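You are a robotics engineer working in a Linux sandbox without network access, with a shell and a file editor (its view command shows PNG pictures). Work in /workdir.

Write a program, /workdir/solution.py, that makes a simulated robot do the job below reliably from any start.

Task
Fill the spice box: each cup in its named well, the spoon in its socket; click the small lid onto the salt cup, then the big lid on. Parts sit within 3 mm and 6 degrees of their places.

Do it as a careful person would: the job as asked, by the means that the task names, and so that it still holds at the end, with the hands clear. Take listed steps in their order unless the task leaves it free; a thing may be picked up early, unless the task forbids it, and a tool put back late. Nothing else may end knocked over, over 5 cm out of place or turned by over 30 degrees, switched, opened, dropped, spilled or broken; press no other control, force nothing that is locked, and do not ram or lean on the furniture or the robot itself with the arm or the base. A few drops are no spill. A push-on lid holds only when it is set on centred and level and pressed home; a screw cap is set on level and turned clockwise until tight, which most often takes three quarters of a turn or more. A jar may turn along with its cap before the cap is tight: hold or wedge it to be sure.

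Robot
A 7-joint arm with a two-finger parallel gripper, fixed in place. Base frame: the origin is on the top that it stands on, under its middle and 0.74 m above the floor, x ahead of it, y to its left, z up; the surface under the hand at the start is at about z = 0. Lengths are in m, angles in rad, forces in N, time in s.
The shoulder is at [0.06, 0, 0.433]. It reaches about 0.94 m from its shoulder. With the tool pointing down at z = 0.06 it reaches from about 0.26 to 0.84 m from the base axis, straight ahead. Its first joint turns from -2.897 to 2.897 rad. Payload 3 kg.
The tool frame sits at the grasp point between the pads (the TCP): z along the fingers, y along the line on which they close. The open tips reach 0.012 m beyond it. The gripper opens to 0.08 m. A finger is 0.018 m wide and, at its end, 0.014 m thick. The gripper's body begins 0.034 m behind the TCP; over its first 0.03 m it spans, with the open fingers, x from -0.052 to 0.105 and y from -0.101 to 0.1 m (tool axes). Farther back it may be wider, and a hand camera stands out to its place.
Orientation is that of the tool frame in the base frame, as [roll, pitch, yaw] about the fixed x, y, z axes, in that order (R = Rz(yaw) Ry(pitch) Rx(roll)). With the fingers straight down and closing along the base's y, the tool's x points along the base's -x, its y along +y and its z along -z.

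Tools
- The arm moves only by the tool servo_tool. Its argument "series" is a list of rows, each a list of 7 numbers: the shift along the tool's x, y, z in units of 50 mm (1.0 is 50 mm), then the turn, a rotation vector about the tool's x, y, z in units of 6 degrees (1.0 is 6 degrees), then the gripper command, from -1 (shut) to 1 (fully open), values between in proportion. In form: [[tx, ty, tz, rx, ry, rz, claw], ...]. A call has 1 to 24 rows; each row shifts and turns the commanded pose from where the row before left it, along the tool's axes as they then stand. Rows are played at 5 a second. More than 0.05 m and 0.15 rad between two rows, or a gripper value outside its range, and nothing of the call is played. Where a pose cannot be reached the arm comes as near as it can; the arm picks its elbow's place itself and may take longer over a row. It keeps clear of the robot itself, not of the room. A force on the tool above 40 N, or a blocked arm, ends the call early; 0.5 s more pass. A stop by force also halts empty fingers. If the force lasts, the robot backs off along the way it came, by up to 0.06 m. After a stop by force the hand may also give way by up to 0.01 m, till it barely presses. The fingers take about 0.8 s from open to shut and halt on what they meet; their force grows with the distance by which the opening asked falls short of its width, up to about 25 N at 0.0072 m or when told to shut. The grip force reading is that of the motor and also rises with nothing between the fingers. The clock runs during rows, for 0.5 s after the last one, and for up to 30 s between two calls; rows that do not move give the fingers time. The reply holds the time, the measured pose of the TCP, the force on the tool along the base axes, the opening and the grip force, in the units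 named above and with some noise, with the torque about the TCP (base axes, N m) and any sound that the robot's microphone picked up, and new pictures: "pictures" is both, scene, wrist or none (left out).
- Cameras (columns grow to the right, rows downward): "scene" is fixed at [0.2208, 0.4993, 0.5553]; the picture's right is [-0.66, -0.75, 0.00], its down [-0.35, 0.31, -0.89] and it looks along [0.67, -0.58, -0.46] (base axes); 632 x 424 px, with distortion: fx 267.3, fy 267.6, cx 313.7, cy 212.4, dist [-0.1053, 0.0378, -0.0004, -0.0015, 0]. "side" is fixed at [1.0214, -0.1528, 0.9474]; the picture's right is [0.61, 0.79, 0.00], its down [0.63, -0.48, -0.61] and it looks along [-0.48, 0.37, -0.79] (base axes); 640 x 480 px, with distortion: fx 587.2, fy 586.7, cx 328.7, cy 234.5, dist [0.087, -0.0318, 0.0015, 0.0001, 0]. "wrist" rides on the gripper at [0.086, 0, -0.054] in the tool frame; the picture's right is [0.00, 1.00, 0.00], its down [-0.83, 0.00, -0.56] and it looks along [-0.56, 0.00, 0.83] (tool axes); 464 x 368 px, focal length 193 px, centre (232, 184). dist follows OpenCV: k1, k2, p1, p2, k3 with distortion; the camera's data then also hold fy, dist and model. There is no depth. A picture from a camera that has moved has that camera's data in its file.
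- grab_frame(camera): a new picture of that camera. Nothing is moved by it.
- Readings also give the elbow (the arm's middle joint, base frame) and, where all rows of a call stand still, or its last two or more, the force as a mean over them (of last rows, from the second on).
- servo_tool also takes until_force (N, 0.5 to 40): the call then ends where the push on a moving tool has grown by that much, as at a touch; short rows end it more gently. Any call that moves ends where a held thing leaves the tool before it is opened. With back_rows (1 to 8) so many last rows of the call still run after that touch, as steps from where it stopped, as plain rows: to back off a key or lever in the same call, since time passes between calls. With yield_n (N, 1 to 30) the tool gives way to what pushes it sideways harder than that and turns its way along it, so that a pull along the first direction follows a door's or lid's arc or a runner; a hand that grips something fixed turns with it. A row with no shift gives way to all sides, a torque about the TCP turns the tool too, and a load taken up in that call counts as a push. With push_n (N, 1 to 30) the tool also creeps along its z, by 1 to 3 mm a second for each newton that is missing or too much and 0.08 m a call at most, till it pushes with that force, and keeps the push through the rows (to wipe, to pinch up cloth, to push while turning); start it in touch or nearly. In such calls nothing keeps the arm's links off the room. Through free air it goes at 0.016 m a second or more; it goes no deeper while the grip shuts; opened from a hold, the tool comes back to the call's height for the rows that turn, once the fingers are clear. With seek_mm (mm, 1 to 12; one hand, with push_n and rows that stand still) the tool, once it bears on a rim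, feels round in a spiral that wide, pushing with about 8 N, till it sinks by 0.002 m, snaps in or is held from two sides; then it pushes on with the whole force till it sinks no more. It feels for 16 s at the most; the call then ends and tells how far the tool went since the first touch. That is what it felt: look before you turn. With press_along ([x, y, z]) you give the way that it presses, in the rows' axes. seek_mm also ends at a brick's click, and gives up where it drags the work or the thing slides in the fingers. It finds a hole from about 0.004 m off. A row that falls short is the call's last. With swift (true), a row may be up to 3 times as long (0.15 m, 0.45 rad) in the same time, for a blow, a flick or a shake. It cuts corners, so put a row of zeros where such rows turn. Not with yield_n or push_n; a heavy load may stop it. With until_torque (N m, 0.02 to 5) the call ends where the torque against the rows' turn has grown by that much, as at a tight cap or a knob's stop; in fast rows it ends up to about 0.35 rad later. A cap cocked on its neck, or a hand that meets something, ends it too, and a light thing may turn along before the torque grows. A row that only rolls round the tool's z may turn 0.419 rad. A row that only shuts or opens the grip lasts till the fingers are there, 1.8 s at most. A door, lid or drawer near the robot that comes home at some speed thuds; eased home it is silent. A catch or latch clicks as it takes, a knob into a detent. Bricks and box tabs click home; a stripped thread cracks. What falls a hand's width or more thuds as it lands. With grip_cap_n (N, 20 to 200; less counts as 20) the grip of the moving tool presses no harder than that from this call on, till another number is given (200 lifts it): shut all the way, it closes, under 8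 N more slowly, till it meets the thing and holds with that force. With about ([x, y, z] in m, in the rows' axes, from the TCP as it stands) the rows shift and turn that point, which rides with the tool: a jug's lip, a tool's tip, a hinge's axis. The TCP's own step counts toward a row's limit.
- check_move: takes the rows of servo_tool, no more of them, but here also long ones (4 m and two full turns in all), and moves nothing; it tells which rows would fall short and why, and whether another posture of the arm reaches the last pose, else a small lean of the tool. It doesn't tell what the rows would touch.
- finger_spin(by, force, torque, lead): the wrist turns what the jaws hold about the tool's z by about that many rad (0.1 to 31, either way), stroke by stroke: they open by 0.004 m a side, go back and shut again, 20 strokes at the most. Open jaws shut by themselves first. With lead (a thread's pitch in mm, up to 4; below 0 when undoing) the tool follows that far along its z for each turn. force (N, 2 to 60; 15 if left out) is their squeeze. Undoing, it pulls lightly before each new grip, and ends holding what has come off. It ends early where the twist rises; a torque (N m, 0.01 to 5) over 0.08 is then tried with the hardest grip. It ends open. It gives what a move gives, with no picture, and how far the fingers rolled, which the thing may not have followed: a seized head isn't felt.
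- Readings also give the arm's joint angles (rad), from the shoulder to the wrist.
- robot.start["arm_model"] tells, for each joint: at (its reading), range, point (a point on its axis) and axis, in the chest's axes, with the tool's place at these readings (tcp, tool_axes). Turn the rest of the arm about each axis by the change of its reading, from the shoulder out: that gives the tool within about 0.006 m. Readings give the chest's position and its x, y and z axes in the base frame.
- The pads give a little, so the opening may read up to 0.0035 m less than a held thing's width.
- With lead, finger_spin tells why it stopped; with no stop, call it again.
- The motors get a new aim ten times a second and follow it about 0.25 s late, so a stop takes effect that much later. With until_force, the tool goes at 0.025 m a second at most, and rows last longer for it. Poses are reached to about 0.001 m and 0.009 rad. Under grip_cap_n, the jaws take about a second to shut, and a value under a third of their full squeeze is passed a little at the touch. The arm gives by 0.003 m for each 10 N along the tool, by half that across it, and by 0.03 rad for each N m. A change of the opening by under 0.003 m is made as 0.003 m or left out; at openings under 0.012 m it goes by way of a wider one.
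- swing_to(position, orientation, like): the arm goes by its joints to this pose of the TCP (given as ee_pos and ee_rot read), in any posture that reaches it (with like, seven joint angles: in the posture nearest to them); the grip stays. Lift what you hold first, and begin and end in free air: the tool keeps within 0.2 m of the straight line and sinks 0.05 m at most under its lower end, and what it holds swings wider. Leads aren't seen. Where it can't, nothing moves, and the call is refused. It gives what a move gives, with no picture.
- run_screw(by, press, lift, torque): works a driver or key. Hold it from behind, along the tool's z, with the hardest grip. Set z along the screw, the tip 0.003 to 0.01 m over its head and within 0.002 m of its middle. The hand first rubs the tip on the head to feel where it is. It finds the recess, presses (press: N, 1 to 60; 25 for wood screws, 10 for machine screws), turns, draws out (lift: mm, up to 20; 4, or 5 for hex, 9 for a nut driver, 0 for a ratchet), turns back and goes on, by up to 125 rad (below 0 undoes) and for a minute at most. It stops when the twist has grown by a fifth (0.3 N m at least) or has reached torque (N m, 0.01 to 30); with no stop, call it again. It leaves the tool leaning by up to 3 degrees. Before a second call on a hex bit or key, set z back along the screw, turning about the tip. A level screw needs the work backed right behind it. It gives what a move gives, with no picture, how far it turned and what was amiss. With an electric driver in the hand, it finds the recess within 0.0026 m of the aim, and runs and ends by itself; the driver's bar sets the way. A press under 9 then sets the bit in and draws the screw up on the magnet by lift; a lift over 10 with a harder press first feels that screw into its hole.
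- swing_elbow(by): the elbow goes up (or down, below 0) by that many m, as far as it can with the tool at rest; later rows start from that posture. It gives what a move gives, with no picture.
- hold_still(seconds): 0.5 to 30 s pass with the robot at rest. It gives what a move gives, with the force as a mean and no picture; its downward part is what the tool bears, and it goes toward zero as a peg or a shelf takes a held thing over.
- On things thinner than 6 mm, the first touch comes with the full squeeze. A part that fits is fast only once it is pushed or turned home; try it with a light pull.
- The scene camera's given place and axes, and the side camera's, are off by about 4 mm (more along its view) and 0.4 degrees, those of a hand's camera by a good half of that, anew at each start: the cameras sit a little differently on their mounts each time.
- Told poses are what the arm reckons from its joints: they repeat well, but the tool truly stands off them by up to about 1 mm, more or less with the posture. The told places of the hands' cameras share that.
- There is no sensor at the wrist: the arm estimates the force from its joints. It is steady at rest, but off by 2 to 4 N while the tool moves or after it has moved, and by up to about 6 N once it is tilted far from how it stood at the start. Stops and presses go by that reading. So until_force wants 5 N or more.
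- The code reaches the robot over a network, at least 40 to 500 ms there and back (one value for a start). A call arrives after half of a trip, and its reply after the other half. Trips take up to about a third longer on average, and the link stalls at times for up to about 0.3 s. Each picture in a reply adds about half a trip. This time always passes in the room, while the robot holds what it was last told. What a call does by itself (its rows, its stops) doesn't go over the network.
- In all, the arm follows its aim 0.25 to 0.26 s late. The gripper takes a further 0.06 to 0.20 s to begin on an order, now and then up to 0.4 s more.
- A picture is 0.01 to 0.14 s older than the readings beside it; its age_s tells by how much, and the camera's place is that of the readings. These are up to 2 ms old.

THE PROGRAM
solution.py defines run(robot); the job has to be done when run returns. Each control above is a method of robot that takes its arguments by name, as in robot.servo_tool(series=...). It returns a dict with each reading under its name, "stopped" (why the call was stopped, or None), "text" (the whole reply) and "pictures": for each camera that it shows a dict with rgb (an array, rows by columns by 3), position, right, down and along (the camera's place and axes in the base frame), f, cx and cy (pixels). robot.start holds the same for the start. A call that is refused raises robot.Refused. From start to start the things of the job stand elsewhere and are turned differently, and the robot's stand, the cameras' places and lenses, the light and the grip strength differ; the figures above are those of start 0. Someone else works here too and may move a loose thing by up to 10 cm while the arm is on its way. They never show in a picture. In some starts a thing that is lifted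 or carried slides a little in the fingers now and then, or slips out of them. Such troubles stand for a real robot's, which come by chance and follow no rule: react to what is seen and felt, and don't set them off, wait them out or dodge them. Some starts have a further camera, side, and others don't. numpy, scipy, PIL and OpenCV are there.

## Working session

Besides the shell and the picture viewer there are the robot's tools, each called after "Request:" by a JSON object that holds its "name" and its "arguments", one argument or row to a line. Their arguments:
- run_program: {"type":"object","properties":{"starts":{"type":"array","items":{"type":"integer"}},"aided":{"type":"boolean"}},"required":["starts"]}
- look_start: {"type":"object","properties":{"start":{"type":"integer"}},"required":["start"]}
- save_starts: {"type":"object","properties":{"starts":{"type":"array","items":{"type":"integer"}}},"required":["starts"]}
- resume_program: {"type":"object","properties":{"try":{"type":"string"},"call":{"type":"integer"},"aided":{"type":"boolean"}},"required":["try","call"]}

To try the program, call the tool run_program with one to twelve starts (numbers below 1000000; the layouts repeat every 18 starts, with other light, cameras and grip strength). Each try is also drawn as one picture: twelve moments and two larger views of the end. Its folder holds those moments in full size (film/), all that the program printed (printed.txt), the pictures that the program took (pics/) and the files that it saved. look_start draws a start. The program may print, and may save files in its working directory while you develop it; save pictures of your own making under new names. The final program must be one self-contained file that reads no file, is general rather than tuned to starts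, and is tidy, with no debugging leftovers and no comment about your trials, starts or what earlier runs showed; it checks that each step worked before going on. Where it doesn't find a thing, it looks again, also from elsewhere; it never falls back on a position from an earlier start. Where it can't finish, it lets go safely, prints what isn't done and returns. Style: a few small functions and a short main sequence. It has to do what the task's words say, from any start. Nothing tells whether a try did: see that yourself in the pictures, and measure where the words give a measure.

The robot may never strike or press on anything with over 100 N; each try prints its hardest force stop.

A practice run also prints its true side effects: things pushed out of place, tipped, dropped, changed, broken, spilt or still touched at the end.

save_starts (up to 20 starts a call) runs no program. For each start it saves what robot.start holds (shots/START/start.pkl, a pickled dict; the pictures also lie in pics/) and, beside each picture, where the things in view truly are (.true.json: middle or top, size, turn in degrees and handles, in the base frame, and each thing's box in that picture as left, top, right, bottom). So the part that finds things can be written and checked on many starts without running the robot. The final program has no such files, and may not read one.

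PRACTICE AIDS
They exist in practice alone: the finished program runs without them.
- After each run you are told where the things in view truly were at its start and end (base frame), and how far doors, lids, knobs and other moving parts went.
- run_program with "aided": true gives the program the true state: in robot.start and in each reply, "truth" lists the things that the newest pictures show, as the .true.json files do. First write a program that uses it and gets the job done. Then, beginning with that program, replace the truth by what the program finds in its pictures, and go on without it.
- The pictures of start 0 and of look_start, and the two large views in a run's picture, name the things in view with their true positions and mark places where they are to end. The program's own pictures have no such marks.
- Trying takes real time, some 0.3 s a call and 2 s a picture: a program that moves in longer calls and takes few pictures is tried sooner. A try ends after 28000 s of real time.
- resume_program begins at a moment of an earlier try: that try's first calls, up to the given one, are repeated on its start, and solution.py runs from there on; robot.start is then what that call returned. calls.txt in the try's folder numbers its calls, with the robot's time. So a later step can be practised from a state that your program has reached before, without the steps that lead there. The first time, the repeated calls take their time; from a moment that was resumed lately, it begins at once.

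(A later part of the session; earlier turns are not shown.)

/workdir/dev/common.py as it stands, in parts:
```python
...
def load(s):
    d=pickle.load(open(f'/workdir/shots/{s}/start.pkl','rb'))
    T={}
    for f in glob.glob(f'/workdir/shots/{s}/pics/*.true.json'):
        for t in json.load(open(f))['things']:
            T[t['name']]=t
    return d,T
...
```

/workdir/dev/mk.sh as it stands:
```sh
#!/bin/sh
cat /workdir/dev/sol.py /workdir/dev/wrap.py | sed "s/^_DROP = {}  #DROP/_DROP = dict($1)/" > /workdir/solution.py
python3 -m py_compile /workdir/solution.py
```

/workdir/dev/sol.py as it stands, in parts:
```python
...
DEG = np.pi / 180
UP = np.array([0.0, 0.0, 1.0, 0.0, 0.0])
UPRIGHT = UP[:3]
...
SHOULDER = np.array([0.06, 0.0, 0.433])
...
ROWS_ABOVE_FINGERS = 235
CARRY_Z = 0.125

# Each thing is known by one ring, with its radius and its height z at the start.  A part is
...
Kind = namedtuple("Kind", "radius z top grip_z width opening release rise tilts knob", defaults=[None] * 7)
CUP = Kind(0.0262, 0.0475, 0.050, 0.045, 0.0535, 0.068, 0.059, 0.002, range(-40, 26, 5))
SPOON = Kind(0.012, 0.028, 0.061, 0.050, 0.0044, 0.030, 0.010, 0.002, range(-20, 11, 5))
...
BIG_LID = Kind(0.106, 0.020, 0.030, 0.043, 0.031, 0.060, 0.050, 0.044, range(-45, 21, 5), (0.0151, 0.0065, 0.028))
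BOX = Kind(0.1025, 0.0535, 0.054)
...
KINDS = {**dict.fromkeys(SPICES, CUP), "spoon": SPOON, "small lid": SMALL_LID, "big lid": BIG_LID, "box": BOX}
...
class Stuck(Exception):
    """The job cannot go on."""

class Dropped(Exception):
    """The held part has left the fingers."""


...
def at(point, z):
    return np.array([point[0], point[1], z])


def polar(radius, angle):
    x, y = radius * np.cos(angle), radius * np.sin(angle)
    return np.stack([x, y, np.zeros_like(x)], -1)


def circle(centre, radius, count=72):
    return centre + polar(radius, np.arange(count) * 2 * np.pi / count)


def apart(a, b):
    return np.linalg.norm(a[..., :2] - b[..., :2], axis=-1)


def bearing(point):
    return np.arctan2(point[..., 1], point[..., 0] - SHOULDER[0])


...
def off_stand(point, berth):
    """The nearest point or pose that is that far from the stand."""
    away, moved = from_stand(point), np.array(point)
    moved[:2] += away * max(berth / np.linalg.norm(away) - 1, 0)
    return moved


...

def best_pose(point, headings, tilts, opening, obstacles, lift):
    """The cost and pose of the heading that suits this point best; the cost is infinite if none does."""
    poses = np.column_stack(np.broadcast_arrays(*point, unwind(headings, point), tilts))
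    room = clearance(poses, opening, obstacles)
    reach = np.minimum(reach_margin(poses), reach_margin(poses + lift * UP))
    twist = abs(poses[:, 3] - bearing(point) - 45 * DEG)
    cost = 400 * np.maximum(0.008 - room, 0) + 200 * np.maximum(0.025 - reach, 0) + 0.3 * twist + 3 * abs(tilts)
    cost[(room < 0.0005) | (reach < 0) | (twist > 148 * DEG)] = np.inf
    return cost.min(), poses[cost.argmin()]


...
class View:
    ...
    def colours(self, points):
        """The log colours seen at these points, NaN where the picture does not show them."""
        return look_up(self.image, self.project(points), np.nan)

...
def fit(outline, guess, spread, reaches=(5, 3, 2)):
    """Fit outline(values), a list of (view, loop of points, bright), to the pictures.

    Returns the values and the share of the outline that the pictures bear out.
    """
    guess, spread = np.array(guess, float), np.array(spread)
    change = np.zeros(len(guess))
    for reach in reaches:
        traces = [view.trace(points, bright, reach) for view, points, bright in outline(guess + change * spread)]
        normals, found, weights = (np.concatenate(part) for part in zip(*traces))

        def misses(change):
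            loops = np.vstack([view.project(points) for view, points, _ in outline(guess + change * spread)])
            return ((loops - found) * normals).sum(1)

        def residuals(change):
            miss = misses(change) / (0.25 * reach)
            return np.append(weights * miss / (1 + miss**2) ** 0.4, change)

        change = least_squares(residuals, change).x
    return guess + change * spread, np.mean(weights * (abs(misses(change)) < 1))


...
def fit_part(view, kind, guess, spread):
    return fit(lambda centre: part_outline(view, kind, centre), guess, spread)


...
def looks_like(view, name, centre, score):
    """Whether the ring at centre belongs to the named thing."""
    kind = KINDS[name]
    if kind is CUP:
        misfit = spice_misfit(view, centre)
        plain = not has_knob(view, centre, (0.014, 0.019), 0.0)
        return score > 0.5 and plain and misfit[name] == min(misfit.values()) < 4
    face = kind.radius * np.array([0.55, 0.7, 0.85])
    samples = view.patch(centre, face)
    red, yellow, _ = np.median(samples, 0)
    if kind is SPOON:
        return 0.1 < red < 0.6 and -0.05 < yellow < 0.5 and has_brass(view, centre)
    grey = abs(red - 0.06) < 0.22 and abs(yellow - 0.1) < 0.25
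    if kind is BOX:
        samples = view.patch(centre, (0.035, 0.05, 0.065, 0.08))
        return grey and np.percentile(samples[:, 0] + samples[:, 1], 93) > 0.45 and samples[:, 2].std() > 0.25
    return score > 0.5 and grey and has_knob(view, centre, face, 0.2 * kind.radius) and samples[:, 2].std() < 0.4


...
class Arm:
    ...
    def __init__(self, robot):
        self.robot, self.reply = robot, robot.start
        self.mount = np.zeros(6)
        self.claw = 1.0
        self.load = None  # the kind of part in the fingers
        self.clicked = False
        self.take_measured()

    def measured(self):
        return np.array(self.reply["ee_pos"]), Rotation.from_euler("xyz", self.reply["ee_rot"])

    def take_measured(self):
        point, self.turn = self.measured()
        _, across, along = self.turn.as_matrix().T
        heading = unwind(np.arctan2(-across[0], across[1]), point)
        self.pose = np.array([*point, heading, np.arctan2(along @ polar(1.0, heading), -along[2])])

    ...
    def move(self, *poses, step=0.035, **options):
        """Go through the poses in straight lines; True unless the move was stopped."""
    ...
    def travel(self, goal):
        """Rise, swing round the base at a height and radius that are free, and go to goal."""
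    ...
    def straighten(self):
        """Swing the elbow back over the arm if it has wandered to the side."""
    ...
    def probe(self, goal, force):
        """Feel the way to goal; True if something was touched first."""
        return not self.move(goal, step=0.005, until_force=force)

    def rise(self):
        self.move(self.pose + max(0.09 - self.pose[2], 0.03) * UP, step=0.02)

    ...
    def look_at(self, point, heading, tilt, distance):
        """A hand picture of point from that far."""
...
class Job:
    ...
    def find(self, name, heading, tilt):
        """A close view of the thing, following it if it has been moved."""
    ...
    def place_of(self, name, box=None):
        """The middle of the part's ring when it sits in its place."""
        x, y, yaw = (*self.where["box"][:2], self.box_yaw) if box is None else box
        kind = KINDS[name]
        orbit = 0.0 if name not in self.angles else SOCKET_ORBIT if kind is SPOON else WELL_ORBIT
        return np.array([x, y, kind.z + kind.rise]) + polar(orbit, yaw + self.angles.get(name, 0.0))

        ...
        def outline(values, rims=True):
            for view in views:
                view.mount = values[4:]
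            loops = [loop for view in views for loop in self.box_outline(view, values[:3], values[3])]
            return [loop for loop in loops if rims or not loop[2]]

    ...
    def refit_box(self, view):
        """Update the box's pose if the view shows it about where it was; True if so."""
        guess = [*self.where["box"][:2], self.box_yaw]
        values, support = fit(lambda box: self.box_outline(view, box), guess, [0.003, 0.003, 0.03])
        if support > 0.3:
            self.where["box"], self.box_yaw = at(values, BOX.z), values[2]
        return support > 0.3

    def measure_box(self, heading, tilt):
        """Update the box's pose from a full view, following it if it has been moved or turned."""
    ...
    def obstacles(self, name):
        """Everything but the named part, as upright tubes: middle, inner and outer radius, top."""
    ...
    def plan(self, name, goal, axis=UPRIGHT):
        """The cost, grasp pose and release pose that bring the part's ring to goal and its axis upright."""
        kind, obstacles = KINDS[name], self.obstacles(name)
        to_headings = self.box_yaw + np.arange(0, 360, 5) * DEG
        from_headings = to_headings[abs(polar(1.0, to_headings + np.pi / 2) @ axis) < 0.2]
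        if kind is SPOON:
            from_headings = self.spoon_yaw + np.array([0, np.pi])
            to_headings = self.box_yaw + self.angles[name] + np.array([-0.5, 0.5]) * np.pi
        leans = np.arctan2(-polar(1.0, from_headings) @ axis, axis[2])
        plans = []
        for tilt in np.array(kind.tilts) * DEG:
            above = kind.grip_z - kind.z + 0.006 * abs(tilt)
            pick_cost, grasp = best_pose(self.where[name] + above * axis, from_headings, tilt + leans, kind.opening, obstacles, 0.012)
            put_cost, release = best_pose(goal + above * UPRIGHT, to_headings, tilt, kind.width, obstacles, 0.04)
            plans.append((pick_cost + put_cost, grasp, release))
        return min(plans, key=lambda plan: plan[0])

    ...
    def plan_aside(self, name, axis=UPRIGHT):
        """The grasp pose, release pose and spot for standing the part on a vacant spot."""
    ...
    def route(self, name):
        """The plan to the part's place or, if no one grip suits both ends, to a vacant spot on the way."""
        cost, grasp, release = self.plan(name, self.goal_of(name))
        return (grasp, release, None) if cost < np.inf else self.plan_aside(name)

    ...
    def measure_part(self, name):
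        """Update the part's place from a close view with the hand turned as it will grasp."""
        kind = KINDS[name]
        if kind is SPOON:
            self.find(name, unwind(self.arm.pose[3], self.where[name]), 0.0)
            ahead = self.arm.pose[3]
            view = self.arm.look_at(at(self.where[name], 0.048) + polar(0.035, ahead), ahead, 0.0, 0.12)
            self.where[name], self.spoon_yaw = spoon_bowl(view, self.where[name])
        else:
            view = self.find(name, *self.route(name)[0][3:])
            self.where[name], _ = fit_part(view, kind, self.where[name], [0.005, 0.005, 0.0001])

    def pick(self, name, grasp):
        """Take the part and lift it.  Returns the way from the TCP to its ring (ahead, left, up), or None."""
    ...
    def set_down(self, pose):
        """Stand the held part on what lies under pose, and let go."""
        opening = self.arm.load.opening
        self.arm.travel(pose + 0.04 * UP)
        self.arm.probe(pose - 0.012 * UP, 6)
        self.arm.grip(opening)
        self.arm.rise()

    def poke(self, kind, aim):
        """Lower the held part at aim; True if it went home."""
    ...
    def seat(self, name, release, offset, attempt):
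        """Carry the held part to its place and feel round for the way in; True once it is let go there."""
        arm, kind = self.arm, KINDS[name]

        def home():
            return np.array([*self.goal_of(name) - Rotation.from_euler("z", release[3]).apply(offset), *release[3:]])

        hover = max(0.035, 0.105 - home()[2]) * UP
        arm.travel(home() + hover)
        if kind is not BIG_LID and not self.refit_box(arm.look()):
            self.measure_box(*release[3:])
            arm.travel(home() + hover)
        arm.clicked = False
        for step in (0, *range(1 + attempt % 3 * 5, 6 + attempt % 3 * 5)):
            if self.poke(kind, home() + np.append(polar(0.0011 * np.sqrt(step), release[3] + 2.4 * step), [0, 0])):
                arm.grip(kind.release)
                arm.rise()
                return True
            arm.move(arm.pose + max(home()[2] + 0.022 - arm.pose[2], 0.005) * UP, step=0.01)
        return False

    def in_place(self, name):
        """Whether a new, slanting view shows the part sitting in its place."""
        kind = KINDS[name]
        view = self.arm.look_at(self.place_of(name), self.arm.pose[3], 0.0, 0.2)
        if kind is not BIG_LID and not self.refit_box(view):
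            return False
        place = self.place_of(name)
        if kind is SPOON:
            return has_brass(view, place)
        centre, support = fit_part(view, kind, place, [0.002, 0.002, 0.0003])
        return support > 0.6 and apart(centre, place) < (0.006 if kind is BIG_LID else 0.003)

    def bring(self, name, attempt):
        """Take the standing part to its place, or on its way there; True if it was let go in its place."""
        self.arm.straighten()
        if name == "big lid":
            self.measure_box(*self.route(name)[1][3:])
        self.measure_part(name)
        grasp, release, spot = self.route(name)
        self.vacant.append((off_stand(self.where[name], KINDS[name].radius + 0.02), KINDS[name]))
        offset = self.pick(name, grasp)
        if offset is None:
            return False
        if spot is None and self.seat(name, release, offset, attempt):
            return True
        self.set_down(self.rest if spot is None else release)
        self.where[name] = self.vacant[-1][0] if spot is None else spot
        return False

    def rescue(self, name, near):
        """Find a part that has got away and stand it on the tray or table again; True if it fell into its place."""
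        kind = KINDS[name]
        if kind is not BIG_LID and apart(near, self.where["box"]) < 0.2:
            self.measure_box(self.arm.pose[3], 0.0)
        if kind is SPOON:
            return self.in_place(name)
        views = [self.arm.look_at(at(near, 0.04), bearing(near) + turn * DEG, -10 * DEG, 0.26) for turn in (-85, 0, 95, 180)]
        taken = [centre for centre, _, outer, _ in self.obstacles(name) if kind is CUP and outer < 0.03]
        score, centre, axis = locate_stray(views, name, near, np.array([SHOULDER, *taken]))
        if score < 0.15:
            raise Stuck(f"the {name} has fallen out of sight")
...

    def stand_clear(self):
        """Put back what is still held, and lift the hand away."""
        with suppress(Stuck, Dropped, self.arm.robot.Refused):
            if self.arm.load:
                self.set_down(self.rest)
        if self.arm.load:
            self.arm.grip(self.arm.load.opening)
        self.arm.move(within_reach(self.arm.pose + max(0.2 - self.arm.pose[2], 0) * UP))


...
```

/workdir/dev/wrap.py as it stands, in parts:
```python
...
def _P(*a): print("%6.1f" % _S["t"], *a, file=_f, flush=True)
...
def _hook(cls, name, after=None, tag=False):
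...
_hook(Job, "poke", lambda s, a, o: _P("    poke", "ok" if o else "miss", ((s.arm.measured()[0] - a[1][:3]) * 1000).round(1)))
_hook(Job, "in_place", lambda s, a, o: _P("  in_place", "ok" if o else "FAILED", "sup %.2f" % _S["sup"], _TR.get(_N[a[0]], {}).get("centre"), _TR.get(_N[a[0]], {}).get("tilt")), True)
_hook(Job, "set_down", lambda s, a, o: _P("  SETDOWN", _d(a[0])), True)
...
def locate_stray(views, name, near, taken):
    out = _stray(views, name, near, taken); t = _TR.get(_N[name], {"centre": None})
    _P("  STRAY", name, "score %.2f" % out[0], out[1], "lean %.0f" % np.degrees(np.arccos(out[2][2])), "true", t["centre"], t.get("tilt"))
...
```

```bash
cd /workdir; python3 - <<'E'
import glob,pickle
for d in sorted(glob.glob('runs/0*')):
    try: L=pickle.load(open(d+'/log.pkl','rb'))
    except Exception as ex: print(d,'nolog'); continue
    ev=[(e.get('t'),e.get('tag'),e['stopped'][:110],e.get('ee_pos')) for e in L if isinstance(e,dict) and e.get('stopped') and 'force on the tool changed' not in e['stopped']]
    print(d,len(L),ev)
E
```

```text
runs/003_start5 13 []
runs/004_start5 10 []
runs/005_start5 56 [(85.1, 'sp over', 'stopped in row 11: the held thing left the tool; the commanded pose is now the measured one', [0.1676, 0.4974, 0.1207])]
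runs/006_start10 1 []
runs/006_start5 1 []
runs/006_start7 1 []
runs/006_start8 1 []
runs/007_start10 1 []
runs/007_start22 1 []
runs/007_start23 1 []
runs/007_start25 1 []
runs/007_start26 1 []
runs/007_start28 1 []
runs/007_start33 1 []
runs/007_start5 1 []
runs/008_start25 1 []
runs/009_start25 31 []
runs/010_start10 98 [(124.2, 'measure_box ', 'stopped in row 5: the held thing left the tool; the commanded pose is now the measured one', [0.5602, 0.1566, 0.1926])]
runs/010_start7 179 []
runs/011_start0 230 []
runs/011_start10 243 [(474.7, 'put small lid/set_down ', 'stopped in row 1: the force on the tool passed its limit at 50 N (the readings are from after the stop); the c', [0.4586, -0.0565, 0.0633]), (476.9, 'set_down ', 'stopped in row 5: the force on the tool passed its limit at 40 N (the readings are from after the stop); the c', [0.4578, -0.0572, 0.0634])]
runs/011_start12 198 []
runs/011_start2 87 [(65.8, 'put salt', 'stopped in row 5: the held thing left the tool; the commanded pose is now the measured one', [0.5296, 0.3045, 0.1045])]
runs/011_start3 227 [(62.9, 'put salt', 'stopped in row 5: the held thing left the tool; the commanded pose is now the measured one', [0.3523, 0.0395, 0.1161]), (186.5, 'put chilli/measure_box ', 'stopped in row 10: the held thing left the tool; the commanded pose is now the measured one', [0.5149, -0.0561, 0.1701])]
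runs/011_start4 287 []
runs/012_start0 230 []
runs/012_start10 179 []
runs/012_start13 190 [(223.0, 'seat fennel', 'stopped in row 5: the held thing left the tool; the commanded pose is now the measured one', [0.7162, 0.3076, 0.1248])]
runs/012_start16 229 []
runs/012_start17 188 []
runs/012_start2 196 []
runs/012_start3 184 []
runs/012_start4 252 []
runs/012_start6 180 []
runs/012_start9 122 []
runs/013_start16 9 []
runs/014_start16 26 []
```

```bash
cd /workdir; for d in runs/00[6-9]* runs/01[0-2]*; do echo "== $d: $(cat $d/printed.txt $d/dbg.txt 2>/dev/null | grep -iE 'left the tool|lost|drop|slip' | cut -c1-110 | head -3 | tr '\n' '|')"; done; head -30 runs/007_start10/printed.txt | cut -c1-160; grep -n -B3 -A12 "50 N" runs/011_start10/dbg.txt | cut -c1-170 | head -60
```

```text
== runs/006_start10:    over t 10.3 rel [ -5.  -2. -89.] z 0.026 tilt 0 gap 0.0 21.3 F [0.0, 1.2, 0.0] stopped in row 1: the held t|SLIP in carry {'name': 'salt cup', 'centre': [0.334, -0.174, 0.026], 'size': [0.054, 0.054, 0.044], 'yaw': 45.|SLIP at lift {'name': 'turmeric cup', 'centre': [0.387, 0.009, 0.026], 'size': [0.054, 0.054, 0.044], 'yaw': 4|
== runs/006_start5:    lift t 8.7 rel [ -0.  -4. -89.] z 0.026 tilt 0 gap 0.0 17.8 F [-0.8, 0.6, 1.2] stopped in row 4: the held t|SLIP at lift {'name': 'salt cup', 'centre': [0.363, 0.106, 0.026], 'size': [0.054, 0.054, 0.044], 'yaw': 90.0,|SLIP at lift {'name': 'chilli cup', 'centre': [0.27, 0.122, 0.026], 'size': [0.054, 0.054, 0.044], 'yaw': 142.|
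== runs/006_start7: 
== runs/006_start8: 
== runs/007_start10: STOP stopped in row 4: the held thing left the tool; the commanded pose is now the measured one|   lift t 129.1 rel [ -5.  -4. -89.] z 0.026 tilt 0 gap 0.0281 0.1 F [-0.1, 2.0, 0.2] stopped in row 4: the he|SLIP at lift chilli cup [0.262, -0.115, 0.026] 0 [ 0.267 -0.111  0.   ]|
== runs/007_start22: SLIP at lift lentils cup [0.268, -0.015, 0.026] 0 [ 0.268 -0.015  0.   ]|SLIP at lift lentils cup [0.268, -0.015, 0.026] 0 [ 0.268 -0.015  0.   ]|SLIP at lift lentils cup [0.268, -0.015, 0.026] 0 [ 0.268 -0.015  0.   ]|
== runs/007_start23: SLIP at lift fennel cup [0.267, 0.025, 0.026] 0 [0.267 0.025 0.   ]|SLIP at lift fennel cup [0.267, 0.025, 0.026] 0 [0.267 0.025 0.   ]|SLIP at lift fennel cup [0.267, 0.025, 0.026] 0 [0.267 0.025 0.   ]|
== runs/007_start25: 
== runs/007_start26: 
== runs/007_start28:    wait t 17.4 rel [  0.   1. -89.] z 0.026 tilt 0 gap 0.0 24.9 F [1.3, 0.6, -1.3] stopped in row 1: the held |SLIP at lift salt cup [0.323, -0.15, 0.026] 0 [ 0.323 -0.151  0.   ]|
== runs/007_start33: SLIP at lift fennel cup [0.267, 0.025, 0.026] 0 [0.267 0.025 0.   ]|SLIP at lift chilli cup [0.276, 0.133, 0.081] 14 [0.267 0.11  0.   ]|LOST {'name': 'chilli cup', 'centre': [0.276, 0.133, 0.081], 'size': [0.054, 0.054, 0.044], 'yaw': 162.0, 'til|
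== runs/007_start5: SLIP at lift fennel cup [0.267, 0.025, 0.026] 0 [0.267 0.025 0.   ]|SLIP at lift fennel cup [0.267, 0.025, 0.026] 0 [0.267 0.025 0.   ]|SLIP at lift fennel cup [0.267, 0.025, 0.026] 0 [0.267 0.025 0.   ]|
== runs/008_start25: 
== runs/009_start25: 
== runs/010_start10:  124.2   STOP stopped in row 5: the held thing left the tool; the commanded pose is now the measured one [0.56|
== runs/010_start7: 
== runs/011_start0: 
== runs/011_start10: 
== runs/011_start12: 
== runs/011_start2:   65.8   STOP stopped in row 5: the held thing left the tool; the commanded pose is now the measured one [0.52|
== runs/011_start3:   62.9   STOP stopped in row 5: the held thing left the tool; the commanded pose is now the measured one [0.35| 186.5   STOP stopped in row 10: the held thing left the tool; the commanded pose is now the measured on [0.51|
== runs/011_start4: 
== runs/012_start0: 
== runs/012_start10: 
== runs/012_start13:  223.0   STOP stopped in row 5: the held thing left the tool; the commanded pose is now the measured one [0.71|
== runs/012_start16: 
== runs/012_start17: 
== runs/012_start2: 
== runs/012_start3: 
== runs/012_start4: 
== runs/012_start6: 
== runs/012_start9: 
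120- 468.9   seat FAILED
121- 472.3   resync [ 0.4583 -0.0555  0.0637] h+45 t+0 r0.402
122- 473.4   resync [ 0.4586 -0.0562  0.063 ] h+44 t+0 r0.403
123: 474.7   STOP stopped in row 1: the force on the tool passed its limit at 50 N (the readings are from af [0.4586, -0.0565, 0.0633]
124- 474.7   resync [ 0.4586 -0.0565  0.0633] h+44 t+0 r0.403
125- 474.7   resync [ 0.4586 -0.0565  0.0633] h+44 t+0 r0.403
126- 476.9   STOP stopped in row 5: the force on the tool passed its limit at 40 N (the readings are from af [0.4578, -0.0572, 0.0634]
127- 476.9   resync [ 0.4578 -0.0572  0.0634] h+44 t-0 r0.402
128- 476.9   resync [ 0.4578 -0.0572  0.0634] h+44 t-0 r0.402
129- 478.0   resync [ 0.4578 -0.0571  0.063 ] h+44 t+0 r0.402
130- 479.2   resync [ 0.4582 -0.0574  0.0629] h+44 t+0 r0.402
131- 479.2 Traceback (most recent call last):
132-  File "solution.py", line 820, in run
133-    try: _run(_Proxy(robot))
134-         ~~~~^^^^^^^^^^^^^^^
135-  File "solution.py", line 755, in run
```

```bash
cd /workdir/dev; cp sol.py sol_v2.py; python3 - <<'E'
s=open('sol.py').read()
def rep(a,b,n=1):
    global s
    assert s.count(a)==n,(a,s.count(a))
    s=s.replace(a,b)
rep('0.059, 0.002, range(-40, 26, 5))','0.059, 0.002, range(-70, 41, 5))')
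rep('''class Dropped(Exception):
    """The held part has left the fingers."""
''','''class Lost(Exception):
    """The part has got away, somewhere near the point given."""
''')
rep('''def best_pose(point, headings, tilts, opening, obstacles, lift):
    """The cost and pose of the heading that suits this point best; the cost is infinite if none does."""
''','''def best_pose(point, headings, tilts, opening, obstacles, lift, liked):
    """The cost and pose of the heading that suits this point best; the cost is infinite if none does.

    The liked heading is counted from the point's bearing.
    """
''')
rep('''    twist = abs(poses[:, 3] - bearing(point) - 45 * DEG)
    cost = 400 * np.maximum(0.008 - room, 0) + 200 * np.maximum(0.025 - reach, 0) + 0.3 * twist + 3 * abs(tilts)
    cost[(room < 0.0005) | (reach < 0) | (twist > 148 * DEG)] = np.inf
''','''    twist = poses[:, 3] - bearing(point)
    cost = 400 * np.maximum(0.008 - room, 0) + 200 * np.maximum(0.025 - reach, 0) + 0.3 * abs(twist - liked) + 3 * abs(tilts)
    cost[(room < 0.0005) | (reach < 0) | (abs(twist - 45 * DEG) > 148 * DEG)] = np.inf
''')
rep('''    Returns the values and the share of the outline that the pictures bear out.
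''','''    Returns the values and the share of the outline in view that the pictures bear out.
''')
rep('''    return guess + change * spread, np.mean(weights * (abs(misses(change)) < 1))
''','''    values = guess + change * spread
    in_view = np.concatenate([~np.isnan(view.colours(points)[:, 0]) for view, points, _ in outline(values)])
    return values, np.mean(weights * (abs(misses(change)) < 1)) / max(in_view.mean(), 0.25)
''')
rep('''                self.load = None
                self.take_measured()
                raise Dropped
''','''                self.load = None
                self.take_measured()
                self.rise()
                self.grip(0.06)
                raise Lost(self.pose[:3])
''')
rep('''        if support > 0.3:
            self.where["box"], self.box_yaw = at(values, BOX.z), values[2]
        return support > 0.3
''','''        if support > 0.5:
            self.where["box"], self.box_yaw = at(values, BOX.z), values[2]
        return support > 0.5
''')
rep('''            above = kind.grip_z - kind.z + 0.006 * abs(tilt)
            pick_cost, grasp = best_pose(self.where[name] + above * axis, from_headings, tilt + leans, kind.opening, obstacles, 0.012)
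            put_cost, release = best_pose(goal + above * UPRIGHT, to_headings, tilt, kind.width, obstacles, 0.04)
''','''            above = kind.grip_z - kind.z + (0.006 * abs(tilt) if axis[2] > 0.7 else -0.005)
            put_cost, release = best_pose(goal + above * UPRIGHT, to_headings, tilt, kind.width, obstacles, 0.04, 0.3)
            grip, twist = self.where[name] + above * axis, release[3] - bearing(release)
            pick_cost, grasp = best_pose(grip, from_headings, tilt + leans, kind.opening, obstacles, 0.012, twist)
''')
rep('''        else:
            view = self.find(name, *self.route(name)[0][3:])
            self.where[name], _ = fit_part(view, kind, self.where[name], [0.005, 0.005, 0.0001])
''','''            return
        try:
            grasp = self.route(name)[0]
        except Stuck:
            self.find(name, bearing(self.where[name]) + 90 * DEG, 0.0)
            grasp = self.route(name)[0]
        view = self.find(name, *grasp[3:])
        self.where[name], _ = fit_part(view, kind, self.where[name], [0.005, 0.005, 0.0001])

    def draw_nearer(self, name):
        """Drag the big lid towards the base with the fingertips until its knob is in easy reach."""
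        arm = self.arm
        for _ in range(8):
            self.find(name, bearing(self.where[name]), 0.0)
            radius, ahead = apart(self.where[name], SHOULDER), bearing(self.where[name])
            if radius < EASY_REACH:
                return
            touch = np.array([*at(SHOULDER, 0.04) + polar(min(radius - 0.045, 0.83), ahead), ahead + 178 * DEG, -35 * DEG])
            arm.claw = -1.0
            arm.travel(touch + 0.035 * UP)
            if arm.probe(touch - 0.012 * UP, 7):
                press = arm.pose + (arm.measured()[0][2] - arm.pose[2] - 0.006) * UP
                arm.move(press, press - level(0.04, ahead), step=0.021)
            arm.rise()
            self.where[name] = self.where[name] - polar(0.03, ahead)
''')
rep('CARRY_Z = 0.125\n','CARRY_Z, EASY_REACH = 0.125, 0.835\n')
rep('''def circle(centre, radius, count=72):''','''def level(distance, angle):
    """A level shift of a pose."""
    return np.append(polar(distance, angle), [0.0, 0.0])


def circle(centre, radius, count=72):''')
rep('''            if self.poke(kind, home() + np.append(polar(0.0011 * np.sqrt(step), release[3] + 2.4 * step), [0, 0])):
''','''            if self.poke(kind, home() + level(0.0011 * np.sqrt(step), release[3] + 2.4 * step - 2.1)):
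''')
rep('''        kind = KINDS[name]
        view = self.arm.look_at(self.place_of(name), self.arm.pose[3], 0.0, 0.2)
        if kind is not BIG_LID and not self.refit_box(view):
            return False
        place = self.place_of(name)
''','''        kind = KINDS[name]
        view = self.arm.look_at(self.place_of(name), heading, 0.0, 0.2)
        if kind is not BIG_LID and not self.refit_box(view):
            return False
        place = self.place_of(name)
''')
rep('''    def in_place(self, name):
        """Whether a new, slanting view shows the part sitting in its place."""
''','''    def seen_in_place(self, name, heading):
        """Whether a new, slanting view shows the part sitting in its place."""
''')
a=s.index('    def bring(self'); b=s.index('    def stand_clear')
s=s[:a]+'''    def in_place(self, name):
        """Whether the part is seen in its place; glare can hide it from one side."""
        return any(self.seen_in_place(name, heading) for heading in self.arm.pose[3] + np.array([0, 90, 180]) * DEG)

    def bring(self, name, attempt):
        """Take the standing part to its place, or on its way there; True once it is in its place."""
        self.arm.straighten()
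        if name == "big lid":
            self.draw_nearer(name)
            self.measure_box(*self.route(name)[1][3:])
        self.measure_part(name)
        grasp, release, spot = self.route(name)
        self.vacant.append((off_stand(self.where[name], KINDS[name].radius + 0.02), KINDS[name]))
        offset = self.pick(name, grasp)
        if offset is None:
            return False
        if spot is None and self.seat(name, release, offset, attempt):
            if not self.in_place(name):
                raise Lost(self.place_of(name))
            return True
        self.set_down(self.rest if spot is None else release)
        self.where[name] = self.vacant[-1][0] if spot is None else spot
        return False

    def rescue(self, name, near):
        """Find a part that has got away and stand it on the tray or table again; True if it fell into its place."""
        kind = KINDS[name]
        if kind is not BIG_LID and apart(near, self.where["box"]) < 0.2:
            self.measure_box(self.arm.pose[3], 0.0)
        if kind is SPOON:
            return self.in_place(name)
        views = [self.arm.look_at(at(near, 0.04), bearing(near) + turn * DEG, -10 * DEG, 0.26) for turn in (-85, 0, 95, 180)]
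        taken = [centre for centre, _, outer, _ in self.obstacles(name) if kind is CUP and outer < 0.03]
        score, centre, axis = locate_stray(views, name, near, np.array([SHOULDER, *taken]))
        if score < 0.15:
            raise Stuck(f"the {name} has fallen out of sight")
        self.where[name], upright = centre, axis[2] > 0.99
        if upright and np.linalg.norm(centre - self.place_of(name)) < 0.005 and (kind is CUP or self.arm.clicked):
            return True
        if not (upright and abs(centre[2] - kind.z) < 0.007 and apart(centre, self.where["box"]) > BOX.radius):
            grasp, release, spot = self.plan_aside(name, UPRIGHT if upright else axis)
            if self.pick(name, grasp) is None:
                raise Lost(centre)
            self.set_down(release)
            self.where[name] = spot
        return False

    def deliver(self, name):
        """Bring one part to its place, starting over whenever a step does not work."""
        lost_at, self.arm.clicked = None, False
        for attempt in range(12):
            try:
                done = self.bring(name, attempt) if lost_at is None else self.rescue(name, lost_at)
            except Lost as loss:
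                lost_at = loss.args[0]
                continue
            if done:
                self.placed.append(name)
                return
            lost_at = None
        raise Stuck(f"the {name} does not go into its place")

'''+s[b:]
rep('suppress(Stuck, Dropped, self','suppress(Stuck, Lost, self')
open('sol.py','w').write(s)
w=open('wrap.py').read()
w=w.replace('_hook(Job, "in_place", ','_hook(Job, "draw_nearer", lambda s, a, o: _P("  drawn r %.3f" % apart(s.where[a[0]], SHOULDER)), True)\n_hook(Job, "seen_in_place", ')
open('wrap.py','w').write(w)
E
python3 t3.py
```

```text
0 7.4 chilli h +27 t -5 r0.242 > h +73 t -5 r0.555 | fennel h  +1 t-20 r0.193 > h +19 t-20 r0.503 | big lid h+178 t-40 r0.856 > h +16 t-40 r0.567
1 7.4 chilli h +37 t-10 r0.234 > h +71 t-10 r0.528 | fennel h  +3 t-15 r0.209 > h +16 t-15 r0.478 | big lid h+165 t-25 r0.813 > h +19 t-25 r0.543
2 6.2 chilli h  +3 t-15 r0.209 > h +80 t-15 r0.556 | mustard h+131 t+10 r0.235 > h +77 t+10 r0.571 | fennel h+173 t+35 r0.149 > h +16 t+35 r0.360 STAGE | big lid h+177 t-35 r0.828 > h +18 t-35 r0.560
3 5.4 turmeric h -50 t-15 r0.477 > h -49 t-15 r0.253 | mustard h +90 t-20 r0.745 > h +16 t-20 r0.228 | spoon h -42 t-20 r0.467 > h -34 t-20 r0.236 | big lid h+176 t+15 r0.291 > h +97 t+15 r0.293
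4 5.4 turmeric h  +4 t-10 r0.224 > h +40 t-10 r0.403 | chilli h  +3 t-10 r0.226 > h +90 t-10 r0.349 | lentils h -39 t-20 r0.209 > h -37 t-20 r0.288 | spoon h +63 t -5 r0.289 > h +15 t -5 r0.310
5 5.3 chilli h +37 t-10 r0.234 > h +83 t-10 r0.540 | fennel h  +3 t-15 r0.209 > h +29 t-15 r0.482 | big lid h  +1 t+20 r0.813 > h +16 t+20 r0.541
6 5.8 chilli h  +2 t-15 r0.209 > h +77 t-15 r0.556 | mustard h+130 t+10 r0.235 > h +73 t+10 r0.579 | fennel h+172 t+35 r0.149 > h +15 t+35 r0.360 STAGE | big lid h+178 t-35 r0.850 > h +15 t-35 r0.564
7 5.6 big lid h +20 t +5 r0.760 > h +19 t +5 r0.514
8 5.3 chilli h +49 t-10 r0.235 > h +83 t-10 r0.521 | fennel h +45 t-15 r0.225 > h +29 t-15 r0.463
9 5.6 chilli h +18 t-20 r0.197 > h +81 t-20 r0.537 | mustard h +69 t -5 r0.251 > h +77 t -5 r0.550 | fennel h +43 t-45 r0.157 > h +70 t-45 r0.331 STAGE | big lid h +19 t+15 r0.790 > h +19 t+15 r0.539
10 5.2 chilli h +49 t-10 r0.235 > h +88 t-10 r0.521 | fennel h +45 t-15 r0.225 > h +34 t-15 r0.460 | big lid h  +3 t+15 r0.798 > h +15 t+15 r0.517
11 6.0 chilli h  +6 t-15 r0.209 > h +72 t-15 r0.545 | mustard h+129 t+10 r0.235 > h +69 t+10 r0.580 | fennel h+176 t+35 r0.149 > h +19 t+35 r0.360 STAGE | big lid h+169 t-35 r0.825 > h +15 t-35 r0.559
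12 5.7 fennel h -23 t+10 r0.781 > h -22 t+10 r0.439 | mustard h+176 t-30 r0.825 > h +40 t-30 r0.324
13 6.5 salt h +15 t +5 r0.758 > h +16 t +5 r0.411 | fennel h+168 t-20 r0.805 > h+142 t-20 r0.461 | mustard h+177 t-30 r0.835 > h +19 t-30 r0.347
14 7.0 chilli h +51 t -5 r0.246 > h +81 t -5 r0.558 | fennel h +25 t-20 r0.210 > h +28 t-20 r0.501 | big lid h+180 t-35 r0.834 > h +19 t-35 r0.561
15 7.0 chilli h +38 t-10 r0.234 > h +80 t-10 r0.527 | fennel h  +4 t-15 r0.209 > h +26 t-15 r0.470 | big lid h +13 t+15 r0.794 > h +18 t+15 r0.531
16 6.9 lentils h -44 t -5 r0.252 > h -43 t -5 r0.491 | chilli h +34 t-20 r0.201 > h +70 t-20 r0.518 | fennel h +33 t-30 r0.179 > h +15 t-30 r0.469 | big lid h +18 t+20 r0.803 > h +18 t+20 r0.534
17 7.1 chilli h+171 t +5 r0.240 > h +81 t +5 r0.558 | fennel h +31 t-30 r0.212 > h +33 t-30 r0.498 | big lid h+164 t-30 r0.819 > h +19 t-30 r0.555
```

```bash
cd /workdir; dev/mk.sh
```

```text
(no output)
```

Request:
{"name": "run_program", "arguments": {
  "starts": [6,16,9,13,4,14,11,1],
  "aided": true
}}

```text
start 6: the program ran to its end; ended at 440 s after 197 calls; force stops 0; side effects: none; picture: runs/015_start6/film.png
truly, at the start (base frame, m): spice box middle [0.548, 0.282, 0.027], turned 50.0 degrees; salt cup middle [0.334, -0.037, 0.026], turned 45.0 degrees; turmeric cup middle [0.387, 0.151, 0.026], turned 45.0 degrees; mustard cup middle [0.274, -0.098, 0.026], turned 45.0 degrees; lentils cup middle [0.327, 0.091, 0.026], turned 45.0 degrees; fennel cup middle [0.206, -0.03, 0.026], turned 45.0 degrees; chilli cup middle [0.267, 0.03, 0.026], turned 45.0 degrees; cumin cup middle [0.395, 0.023, 0.026], turned 45.0 degrees; spice spoon middle [0.456, 0.152, 0.032], turned 45.0 degrees; small lid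 middle [0.456, 0.081, 0.015], turned 45.0 degrees; big lid middle [0.782, 0.448, 0.024], turned 36.0 degrees; blue tray middle [0.339, 0.035, 0.014], turned 45.0 degrees
truly, at the end (base frame, m): spice box middle [0.548, 0.283, 0.027], turned 50.0 degrees; salt cup middle [0.548, 0.283, 0.028], turned 85.0 degrees; turmeric cup middle [0.591, 0.335, 0.028], turned 50.0 degrees; mustard cup middle [0.525, 0.346, 0.028], turned 55.0 degrees; lentils cup middle [0.481, 0.294, 0.028], turned 60.0 degrees; fennel cup middle [0.505, 0.231, 0.028], turned -60.0 degrees; chilli cup middle [0.571, 0.22, 0.028], turned 135.0 degrees; cumin cup middle [0.614, 0.271, 0.028], turned 50.0 degrees; spice spoon middle [0.482, 0.338, 0.034], turned 51.0 degrees; small lid middle [0.548, 0.283, 0.053], turned 65.0 degrees; big lid middle [0.548, 0.283, 0.068], turned -129.0 degrees; blue tray middle [0.34, 0.035, 0.014], turned 45.0 degrees

start 16: the program ran to its end; ended at 335 s after 188 calls; force stops 0; side effects: none; picture: runs/015_start16/film.png
truly, at the start (base frame, m): spice box middle [0.544, 0.225, 0.027], turned 38.0 degrees; salt cup middle [0.324, -0.12, 0.026], turned 47.0 degrees; turmeric cup middle [0.371, 0.07, 0.026], turned 47.0 degrees; mustard cup middle [0.266, -0.182, 0.026], turned 47.0 degrees; lentils cup middle [0.312, 0.008, 0.026], turned 47.0 degrees; fennel cup middle [0.196, -0.116, 0.026], turned 47.0 degrees; chilli cup middle [0.254, -0.054, 0.026], turned 47.0 degrees; cumin cup middle [0.382, -0.058, 0.026], turned 47.0 degrees; spice spoon middle [0.44, 0.074, 0.032], turned 47.0 degrees; small lid middle [0.442, 0.003, 0.015], turned 47.0 degrees; big lid middle [0.753, 0.406, 0.024], turned 43.0 degrees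; blue tray middle [0.327, -0.047, 0.014], turned 47.0 degrees
truly, at the end (base frame, m): spice box middle [0.544, 0.225, 0.027], turned 38.0 degrees; salt cup middle [0.543, 0.225, 0.028], turned 92.0 degrees; turmeric cup middle [0.596, 0.266, 0.028], turned 61.0 degrees; mustard cup middle [0.534, 0.291, 0.028], turned 121.0 degrees; lentils cup middle [0.481, 0.25, 0.028], turned 76.0 degrees; fennel cup middle [0.492, 0.184, 0.028], turned 91.0 degrees; chilli cup middle [0.554, 0.158, 0.028], turned 120.0 degrees; cumin cup middle [0.606, 0.2, 0.028], turned 81.0 degrees; spice spoon middle [0.491, 0.292, 0.034], turned 38.0 degrees; small lid middle [0.543, 0.225, 0.053], turned 71.0 degrees; big lid middle [0.544, 0.225, 0.068], turned 38.0 degrees; blue tray middle [0.327, -0.047, 0.014], turned 47.0 degrees

start 9: the program ran to its end; ended at 404 s after 197 calls; force stops 0; side effects: none; picture: runs/015_start9/film.png
truly, at the start (base frame, m): spice box middle [0.541, 0.244, 0.027], turned 51.0 degrees; salt cup middle [0.312, -0.117, 0.026], turned 39.0 degrees; turmeric cup middle [0.385, 0.064, 0.026], turned 39.0 degrees; mustard cup middle [0.245, -0.17, 0.026], turned 39.0 degrees; lentils cup middle [0.318, 0.011, 0.026], turned 39.0 degrees; fennel cup middle [0.185, -0.095, 0.026], turned 39.0 degrees; chilli cup middle [0.252, -0.042, 0.026], turned 39.0 degrees; cumin cup middle [0.378, -0.064, 0.026], turned 39.0 degrees; spice spoon middle [0.454, 0.058, 0.032], turned 39.0 degrees; small lid middle [0.446, -0.013, 0.015], turned 39.0 degrees; big lid middle [0.728, 0.422, 0.024], turned 45.0 degrees; blue tray middle [0.325, -0.045, 0.014], turned 39.0 degrees
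truly, at the end (base frame, m): spice box middle [0.54, 0.243, 0.027], turned 51.0 degrees; salt cup middle [0.54, 0.242, 0.028], turned 90.0 degrees; turmeric cup middle [0.582, 0.294, 0.028], turned 60.0 degrees; mustard cup middle [0.516, 0.304, 0.028], turned 124.0 degrees; lentils cup middle [0.473, 0.253, 0.028], turned 69.0 degrees; fennel cup middle [0.497, 0.19, 0.028], turned 74.0 degrees; chilli cup middle [0.564, 0.179, 0.028], turned 133.0 degrees; cumin cup middle [0.606, 0.231, 0.028], turned 49.0 degrees; spice spoon middle [0.473, 0.297, 0.034], turned 51.0 degrees; small lid middle [0.54, 0.242, 0.053], turned 68.0 degrees; big lid middle [0.54, 0.243, 0.068], turned 45.0 degrees; blue tray middle [0.325, -0.045, 0.014], turned 38.0 degrees

start 13: the program ran to its end; ended at 458 s after 213 calls; force stops 0; side effects: none; picture: runs/015_start13/film.png
truly, at the start (base frame, m): spice box middle [0.334, 0.306, 0.027], turned -176.0 degrees; salt cup middle [0.72, 0.372, 0.026], turned -175.0 degrees; turmeric cup middle [0.559, 0.262, 0.026], turned -175.0 degrees; mustard cup middle [0.804, 0.38, 0.026], turned -175.0 degrees; lentils cup middle [0.644, 0.269, 0.026], turned -175.0 degrees; fennel cup middle [0.813, 0.285, 0.026], turned -175.0 degrees; chilli cup middle [0.728, 0.277, 0.026], turned -175.0 degrees; cumin cup middle [0.635, 0.365, 0.026], turned -175.0 degrees; spice spoon middle [0.505, 0.305, 0.032], turned -175.0 degrees; small lid middle [0.55, 0.359, 0.015], turned -175.0 degrees; big lid middle [0.06, 0.293, 0.024], turned 173.0 degrees; blue tray middle [0.669, 0.32, 0.014], turned -175.0 degrees
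truly, at the end (base frame, m): spice box middle [0.332, 0.305, 0.027], turned -176.0 degrees; salt cup middle [0.331, 0.306, 0.028], turned -155.0 degrees; turmeric cup middle [0.264, 0.301, 0.028], turned -149.0 degrees; mustard cup middle [0.302, 0.245, 0.028], turned -169.0 degrees; lentils cup middle [0.369, 0.249, 0.028], turned -179.0 degrees; fennel cup middle [0.399, 0.309, 0.028], turned -157.0 degrees; chilli cup middle [0.361, 0.365, 0.028], turned -144.0 degrees; cumin cup middle [0.294, 0.361, 0.028], turned -130.0 degrees; spice spoon middle [0.338, 0.219, 0.034], turned -176.0 degrees; small lid middle [0.331, 0.306, 0.053], turned -165.0 degrees; big lid middle [0.332, 0.305, 0.068], turned -19.0 degrees; blue tray middle [0.669, 0.32, 0.014], turned -175.0 degrees

start 4: the program ran to its end; ended at 356 s after 205 calls; force stops 0; side effects: none; picture: runs/015_start4/film.png
truly, at the start (base frame, m): spice box middle [0.244, 0.29, 0.027], turned 87.0 degrees; salt cup middle [0.359, -0.106, 0.026], turned 87.0 degrees; turmeric cup middle [0.273, 0.069, 0.026], turned 87.0 degrees; mustard cup middle [0.354, -0.191, 0.026], turned 87.0 degrees; lentils cup middle [0.268, -0.015, 0.026], turned 87.0 degrees; fennel cup middle [0.258, -0.185, 0.026], turned 87.0 degrees; chilli cup middle [0.263, -0.1, 0.026], turned 87.0 degrees; cumin cup middle [0.364, -0.021, 0.026], turned 87.0 degrees; spice spoon middle [0.324, 0.117, 0.032], turned 87.0 degrees; small lid middle [0.371, 0.064, 0.015], turned 87.0 degrees; big lid middle [0.301, 0.581, 0.024], turned 64.0 degrees; blue tray middle [0.314, -0.048, 0.014], turned 87.0 degrees
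truly, at the end (base frame, m): spice box middle [0.247, 0.29, 0.027], turned 88.0 degrees; salt cup middle [0.246, 0.29, 0.028], turned 142.0 degrees; turmeric cup middle [0.25, 0.356, 0.028], turned 167.0 degrees; mustard cup middle [0.19, 0.326, 0.028], turned -174.0 degrees; lentils cup middle [0.187, 0.259, 0.028], turned 161.0 degrees; fennel cup middle [0.244, 0.223, 0.028], turned -178.0 degrees; chilli cup middle [0.303, 0.253, 0.028], turned -109.0 degrees; cumin cup middle [0.306, 0.321, 0.028], turned 157.0 degrees; spice spoon middle [0.161, 0.293, 0.034], turned 88.0 degrees; small lid middle [0.246, 0.29, 0.053], turned 131.0 degrees; big lid middle [0.247, 0.29, 0.068], turned 54.0 degrees; blue tray middle [0.314, -0.048, 0.014], turned 87.0 degrees

start 14: the program ran to its end; ended at 489 s after 230 calls; force stops 0; side effects: none; picture: runs/015_start14/film.png
truly, at the start (base frame, m): spice box middle [0.558, -0.258, 0.027], turned -3.0 degrees; salt cup middle [0.183, -0.306, 0.026], turned -3.0 degrees; turmeric cup middle [0.358, -0.22, 0.026], turned -3.0 degrees; mustard cup middle [0.098, -0.301, 0.026], turned -3.0 degrees; lentils cup middle [0.273, -0.215, 0.026], turned -3.0 degrees; fennel cup middle [0.103, -0.206, 0.026], turned -3.0 degrees; chilli cup middle [0.188, -0.21, 0.026], turned -3.0 degrees; cumin cup middle [0.267, -0.311, 0.026], turned -3.0 degrees; spice spoon middle [0.405, -0.271, 0.032], turned -3.0 degrees; small lid middle [0.352, -0.318, 0.015], turned -3.0 degrees; big lid middle [0.852, -0.262, 0.024], turned 6.0 degrees; blue tray middle [0.24, -0.261, 0.014], turned -3.0 degrees
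truly, at the end (base frame, m): spice box middle [0.56, -0.256, 0.027], turned -3.0 degrees; salt cup middle [0.56, -0.256, 0.028], turned 37.0 degrees; turmeric cup middle [0.627, -0.26, 0.028], turned 7.0 degrees; mustard cup middle [0.597, -0.201, 0.028], turned 56.0 degrees; lentils cup middle [0.529, -0.196, 0.028], turned 17.0 degrees; fennel cup middle [0.493, -0.253, 0.028], turned 43.0 degrees; chilli cup middle [0.523, -0.313, 0.028], turned 52.0 degrees; cumin cup middle [0.59, -0.316, 0.028], turned 47.0 degrees; spice spoon middle [0.563, -0.17, 0.034], turned -3.0 degrees; small lid middle [0.56, -0.256, 0.053], turned 17.0 degrees; big lid middle [0.56, -0.256, 0.068], turned 0.0 degrees; blue tray middle [0.24, -0.262, 0.014], turned -3.0 degrees

start 11: the program ran to its end; ended at 358 s after 199 calls; force stops 0; side effects: none; picture: runs/015_start11/film.png
truly, at the start (base frame, m): spice box middle [0.523, 0.313, 0.027], turned 49.0 degrees; salt cup middle [0.334, -0.037, 0.026], turned 45.0 degrees; turmeric cup middle [0.387, 0.151, 0.026], turned 45.0 degrees; mustard cup middle [0.274, -0.098, 0.026], turned 45.0 degrees; lentils cup middle [0.327, 0.091, 0.026], turned 45.0 degrees; fennel cup middle [0.206, -0.03, 0.026], turned 45.0 degrees; chilli cup middle [0.267, 0.03, 0.026], turned 45.0 degrees; cumin cup middle [0.395, 0.023, 0.026], turned 45.0 degrees; spice spoon middle [0.456, 0.152, 0.032], turned 45.0 degrees; small lid middle [0.456, 0.081, 0.015], turned 45.0 degrees; big lid middle [0.734, 0.476, 0.024], turned 46.0 degrees; blue tray middle [0.339, 0.035, 0.014], turned 45.0 degrees
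truly, at the end (base frame, m): spice box middle [0.523, 0.314, 0.027], turned 49.0 degrees; salt cup middle [0.523, 0.314, 0.028], turned 85.0 degrees; turmeric cup middle [0.567, 0.364, 0.028], turned 55.0 degrees; mustard cup middle [0.502, 0.377, 0.028], turned 50.0 degrees; lentils cup middle [0.456, 0.327, 0.028], turned 64.0 degrees; fennel cup middle [0.478, 0.263, 0.028], turned -39.0 degrees; chilli cup middle [0.544, 0.251, 0.028], turned 129.0 degrees; cumin cup middle [0.588, 0.301, 0.028], turned 100.0 degrees; spice spoon middle [0.458, 0.371, 0.034], turned 48.0 degrees; small lid middle [0.523, 0.314, 0.053], turned 70.0 degrees; big lid middle [0.523, 0.314, 0.068], turned -104.0 degrees; blue tray middle [0.34, 0.035, 0.014], turned 45.0 degrees

start 1: the program ran to its end; ended at 332 s after 182 calls; force stops 0; side effects: none; picture: runs/015_start1/film.png
truly, at the start (base frame, m): spice box middle [0.28, 0.496, 0.027], turned 80.0 degrees; salt cup middle [0.363, 0.11, 0.026], turned 90.0 degrees; turmeric cup middle [0.267, 0.28, 0.026], turned 90.0 degrees; mustard cup middle [0.363, 0.025, 0.026], turned 90.0 degrees; lentils cup middle [0.267, 0.195, 0.026], turned 90.0 degrees; fennel cup middle [0.267, 0.025, 0.026], turned 90.0 degrees; chilli cup middle [0.267, 0.11, 0.026], turned 90.0 degrees; cumin cup middle [0.363, 0.195, 0.026], turned 90.0 degrees; spice spoon middle [0.315, 0.33, 0.032], turned 90.0 degrees; small lid middle [0.365, 0.28, 0.015], turned 90.0 degrees; big lid middle [0.276, 0.784, 0.024], turned 92.0 degrees
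truly, at the end (base frame, m): spice box middle [0.28, 0.498, 0.027], turned 80.0 degrees; salt cup middle [0.28, 0.497, 0.028], turned 135.0 degrees; turmeric cup middle [0.291, 0.563, 0.028], turned 104.0 degrees; mustard cup middle [0.229, 0.54, 0.028], turned 158.0 degrees; lentils cup middle [0.218, 0.474, 0.028], turned 95.0 degrees; fennel cup middle [0.269, 0.431, 0.028], turned 158.0 degrees; chilli cup middle [0.332, 0.455, 0.028], turned 155.0 degrees; cumin cup middle [0.343, 0.521, 0.028], turned 124.0 degrees; spice spoon middle [0.195, 0.512, 0.034], turned 81.0 degrees; small lid middle [0.28, 0.497, 0.053], turned 115.0 degrees; big lid middle [0.28, 0.498, 0.068], turned -68.0 degrees; blue tray middle [0.316, 0.165, 0.014], turned 90.0 degrees
```

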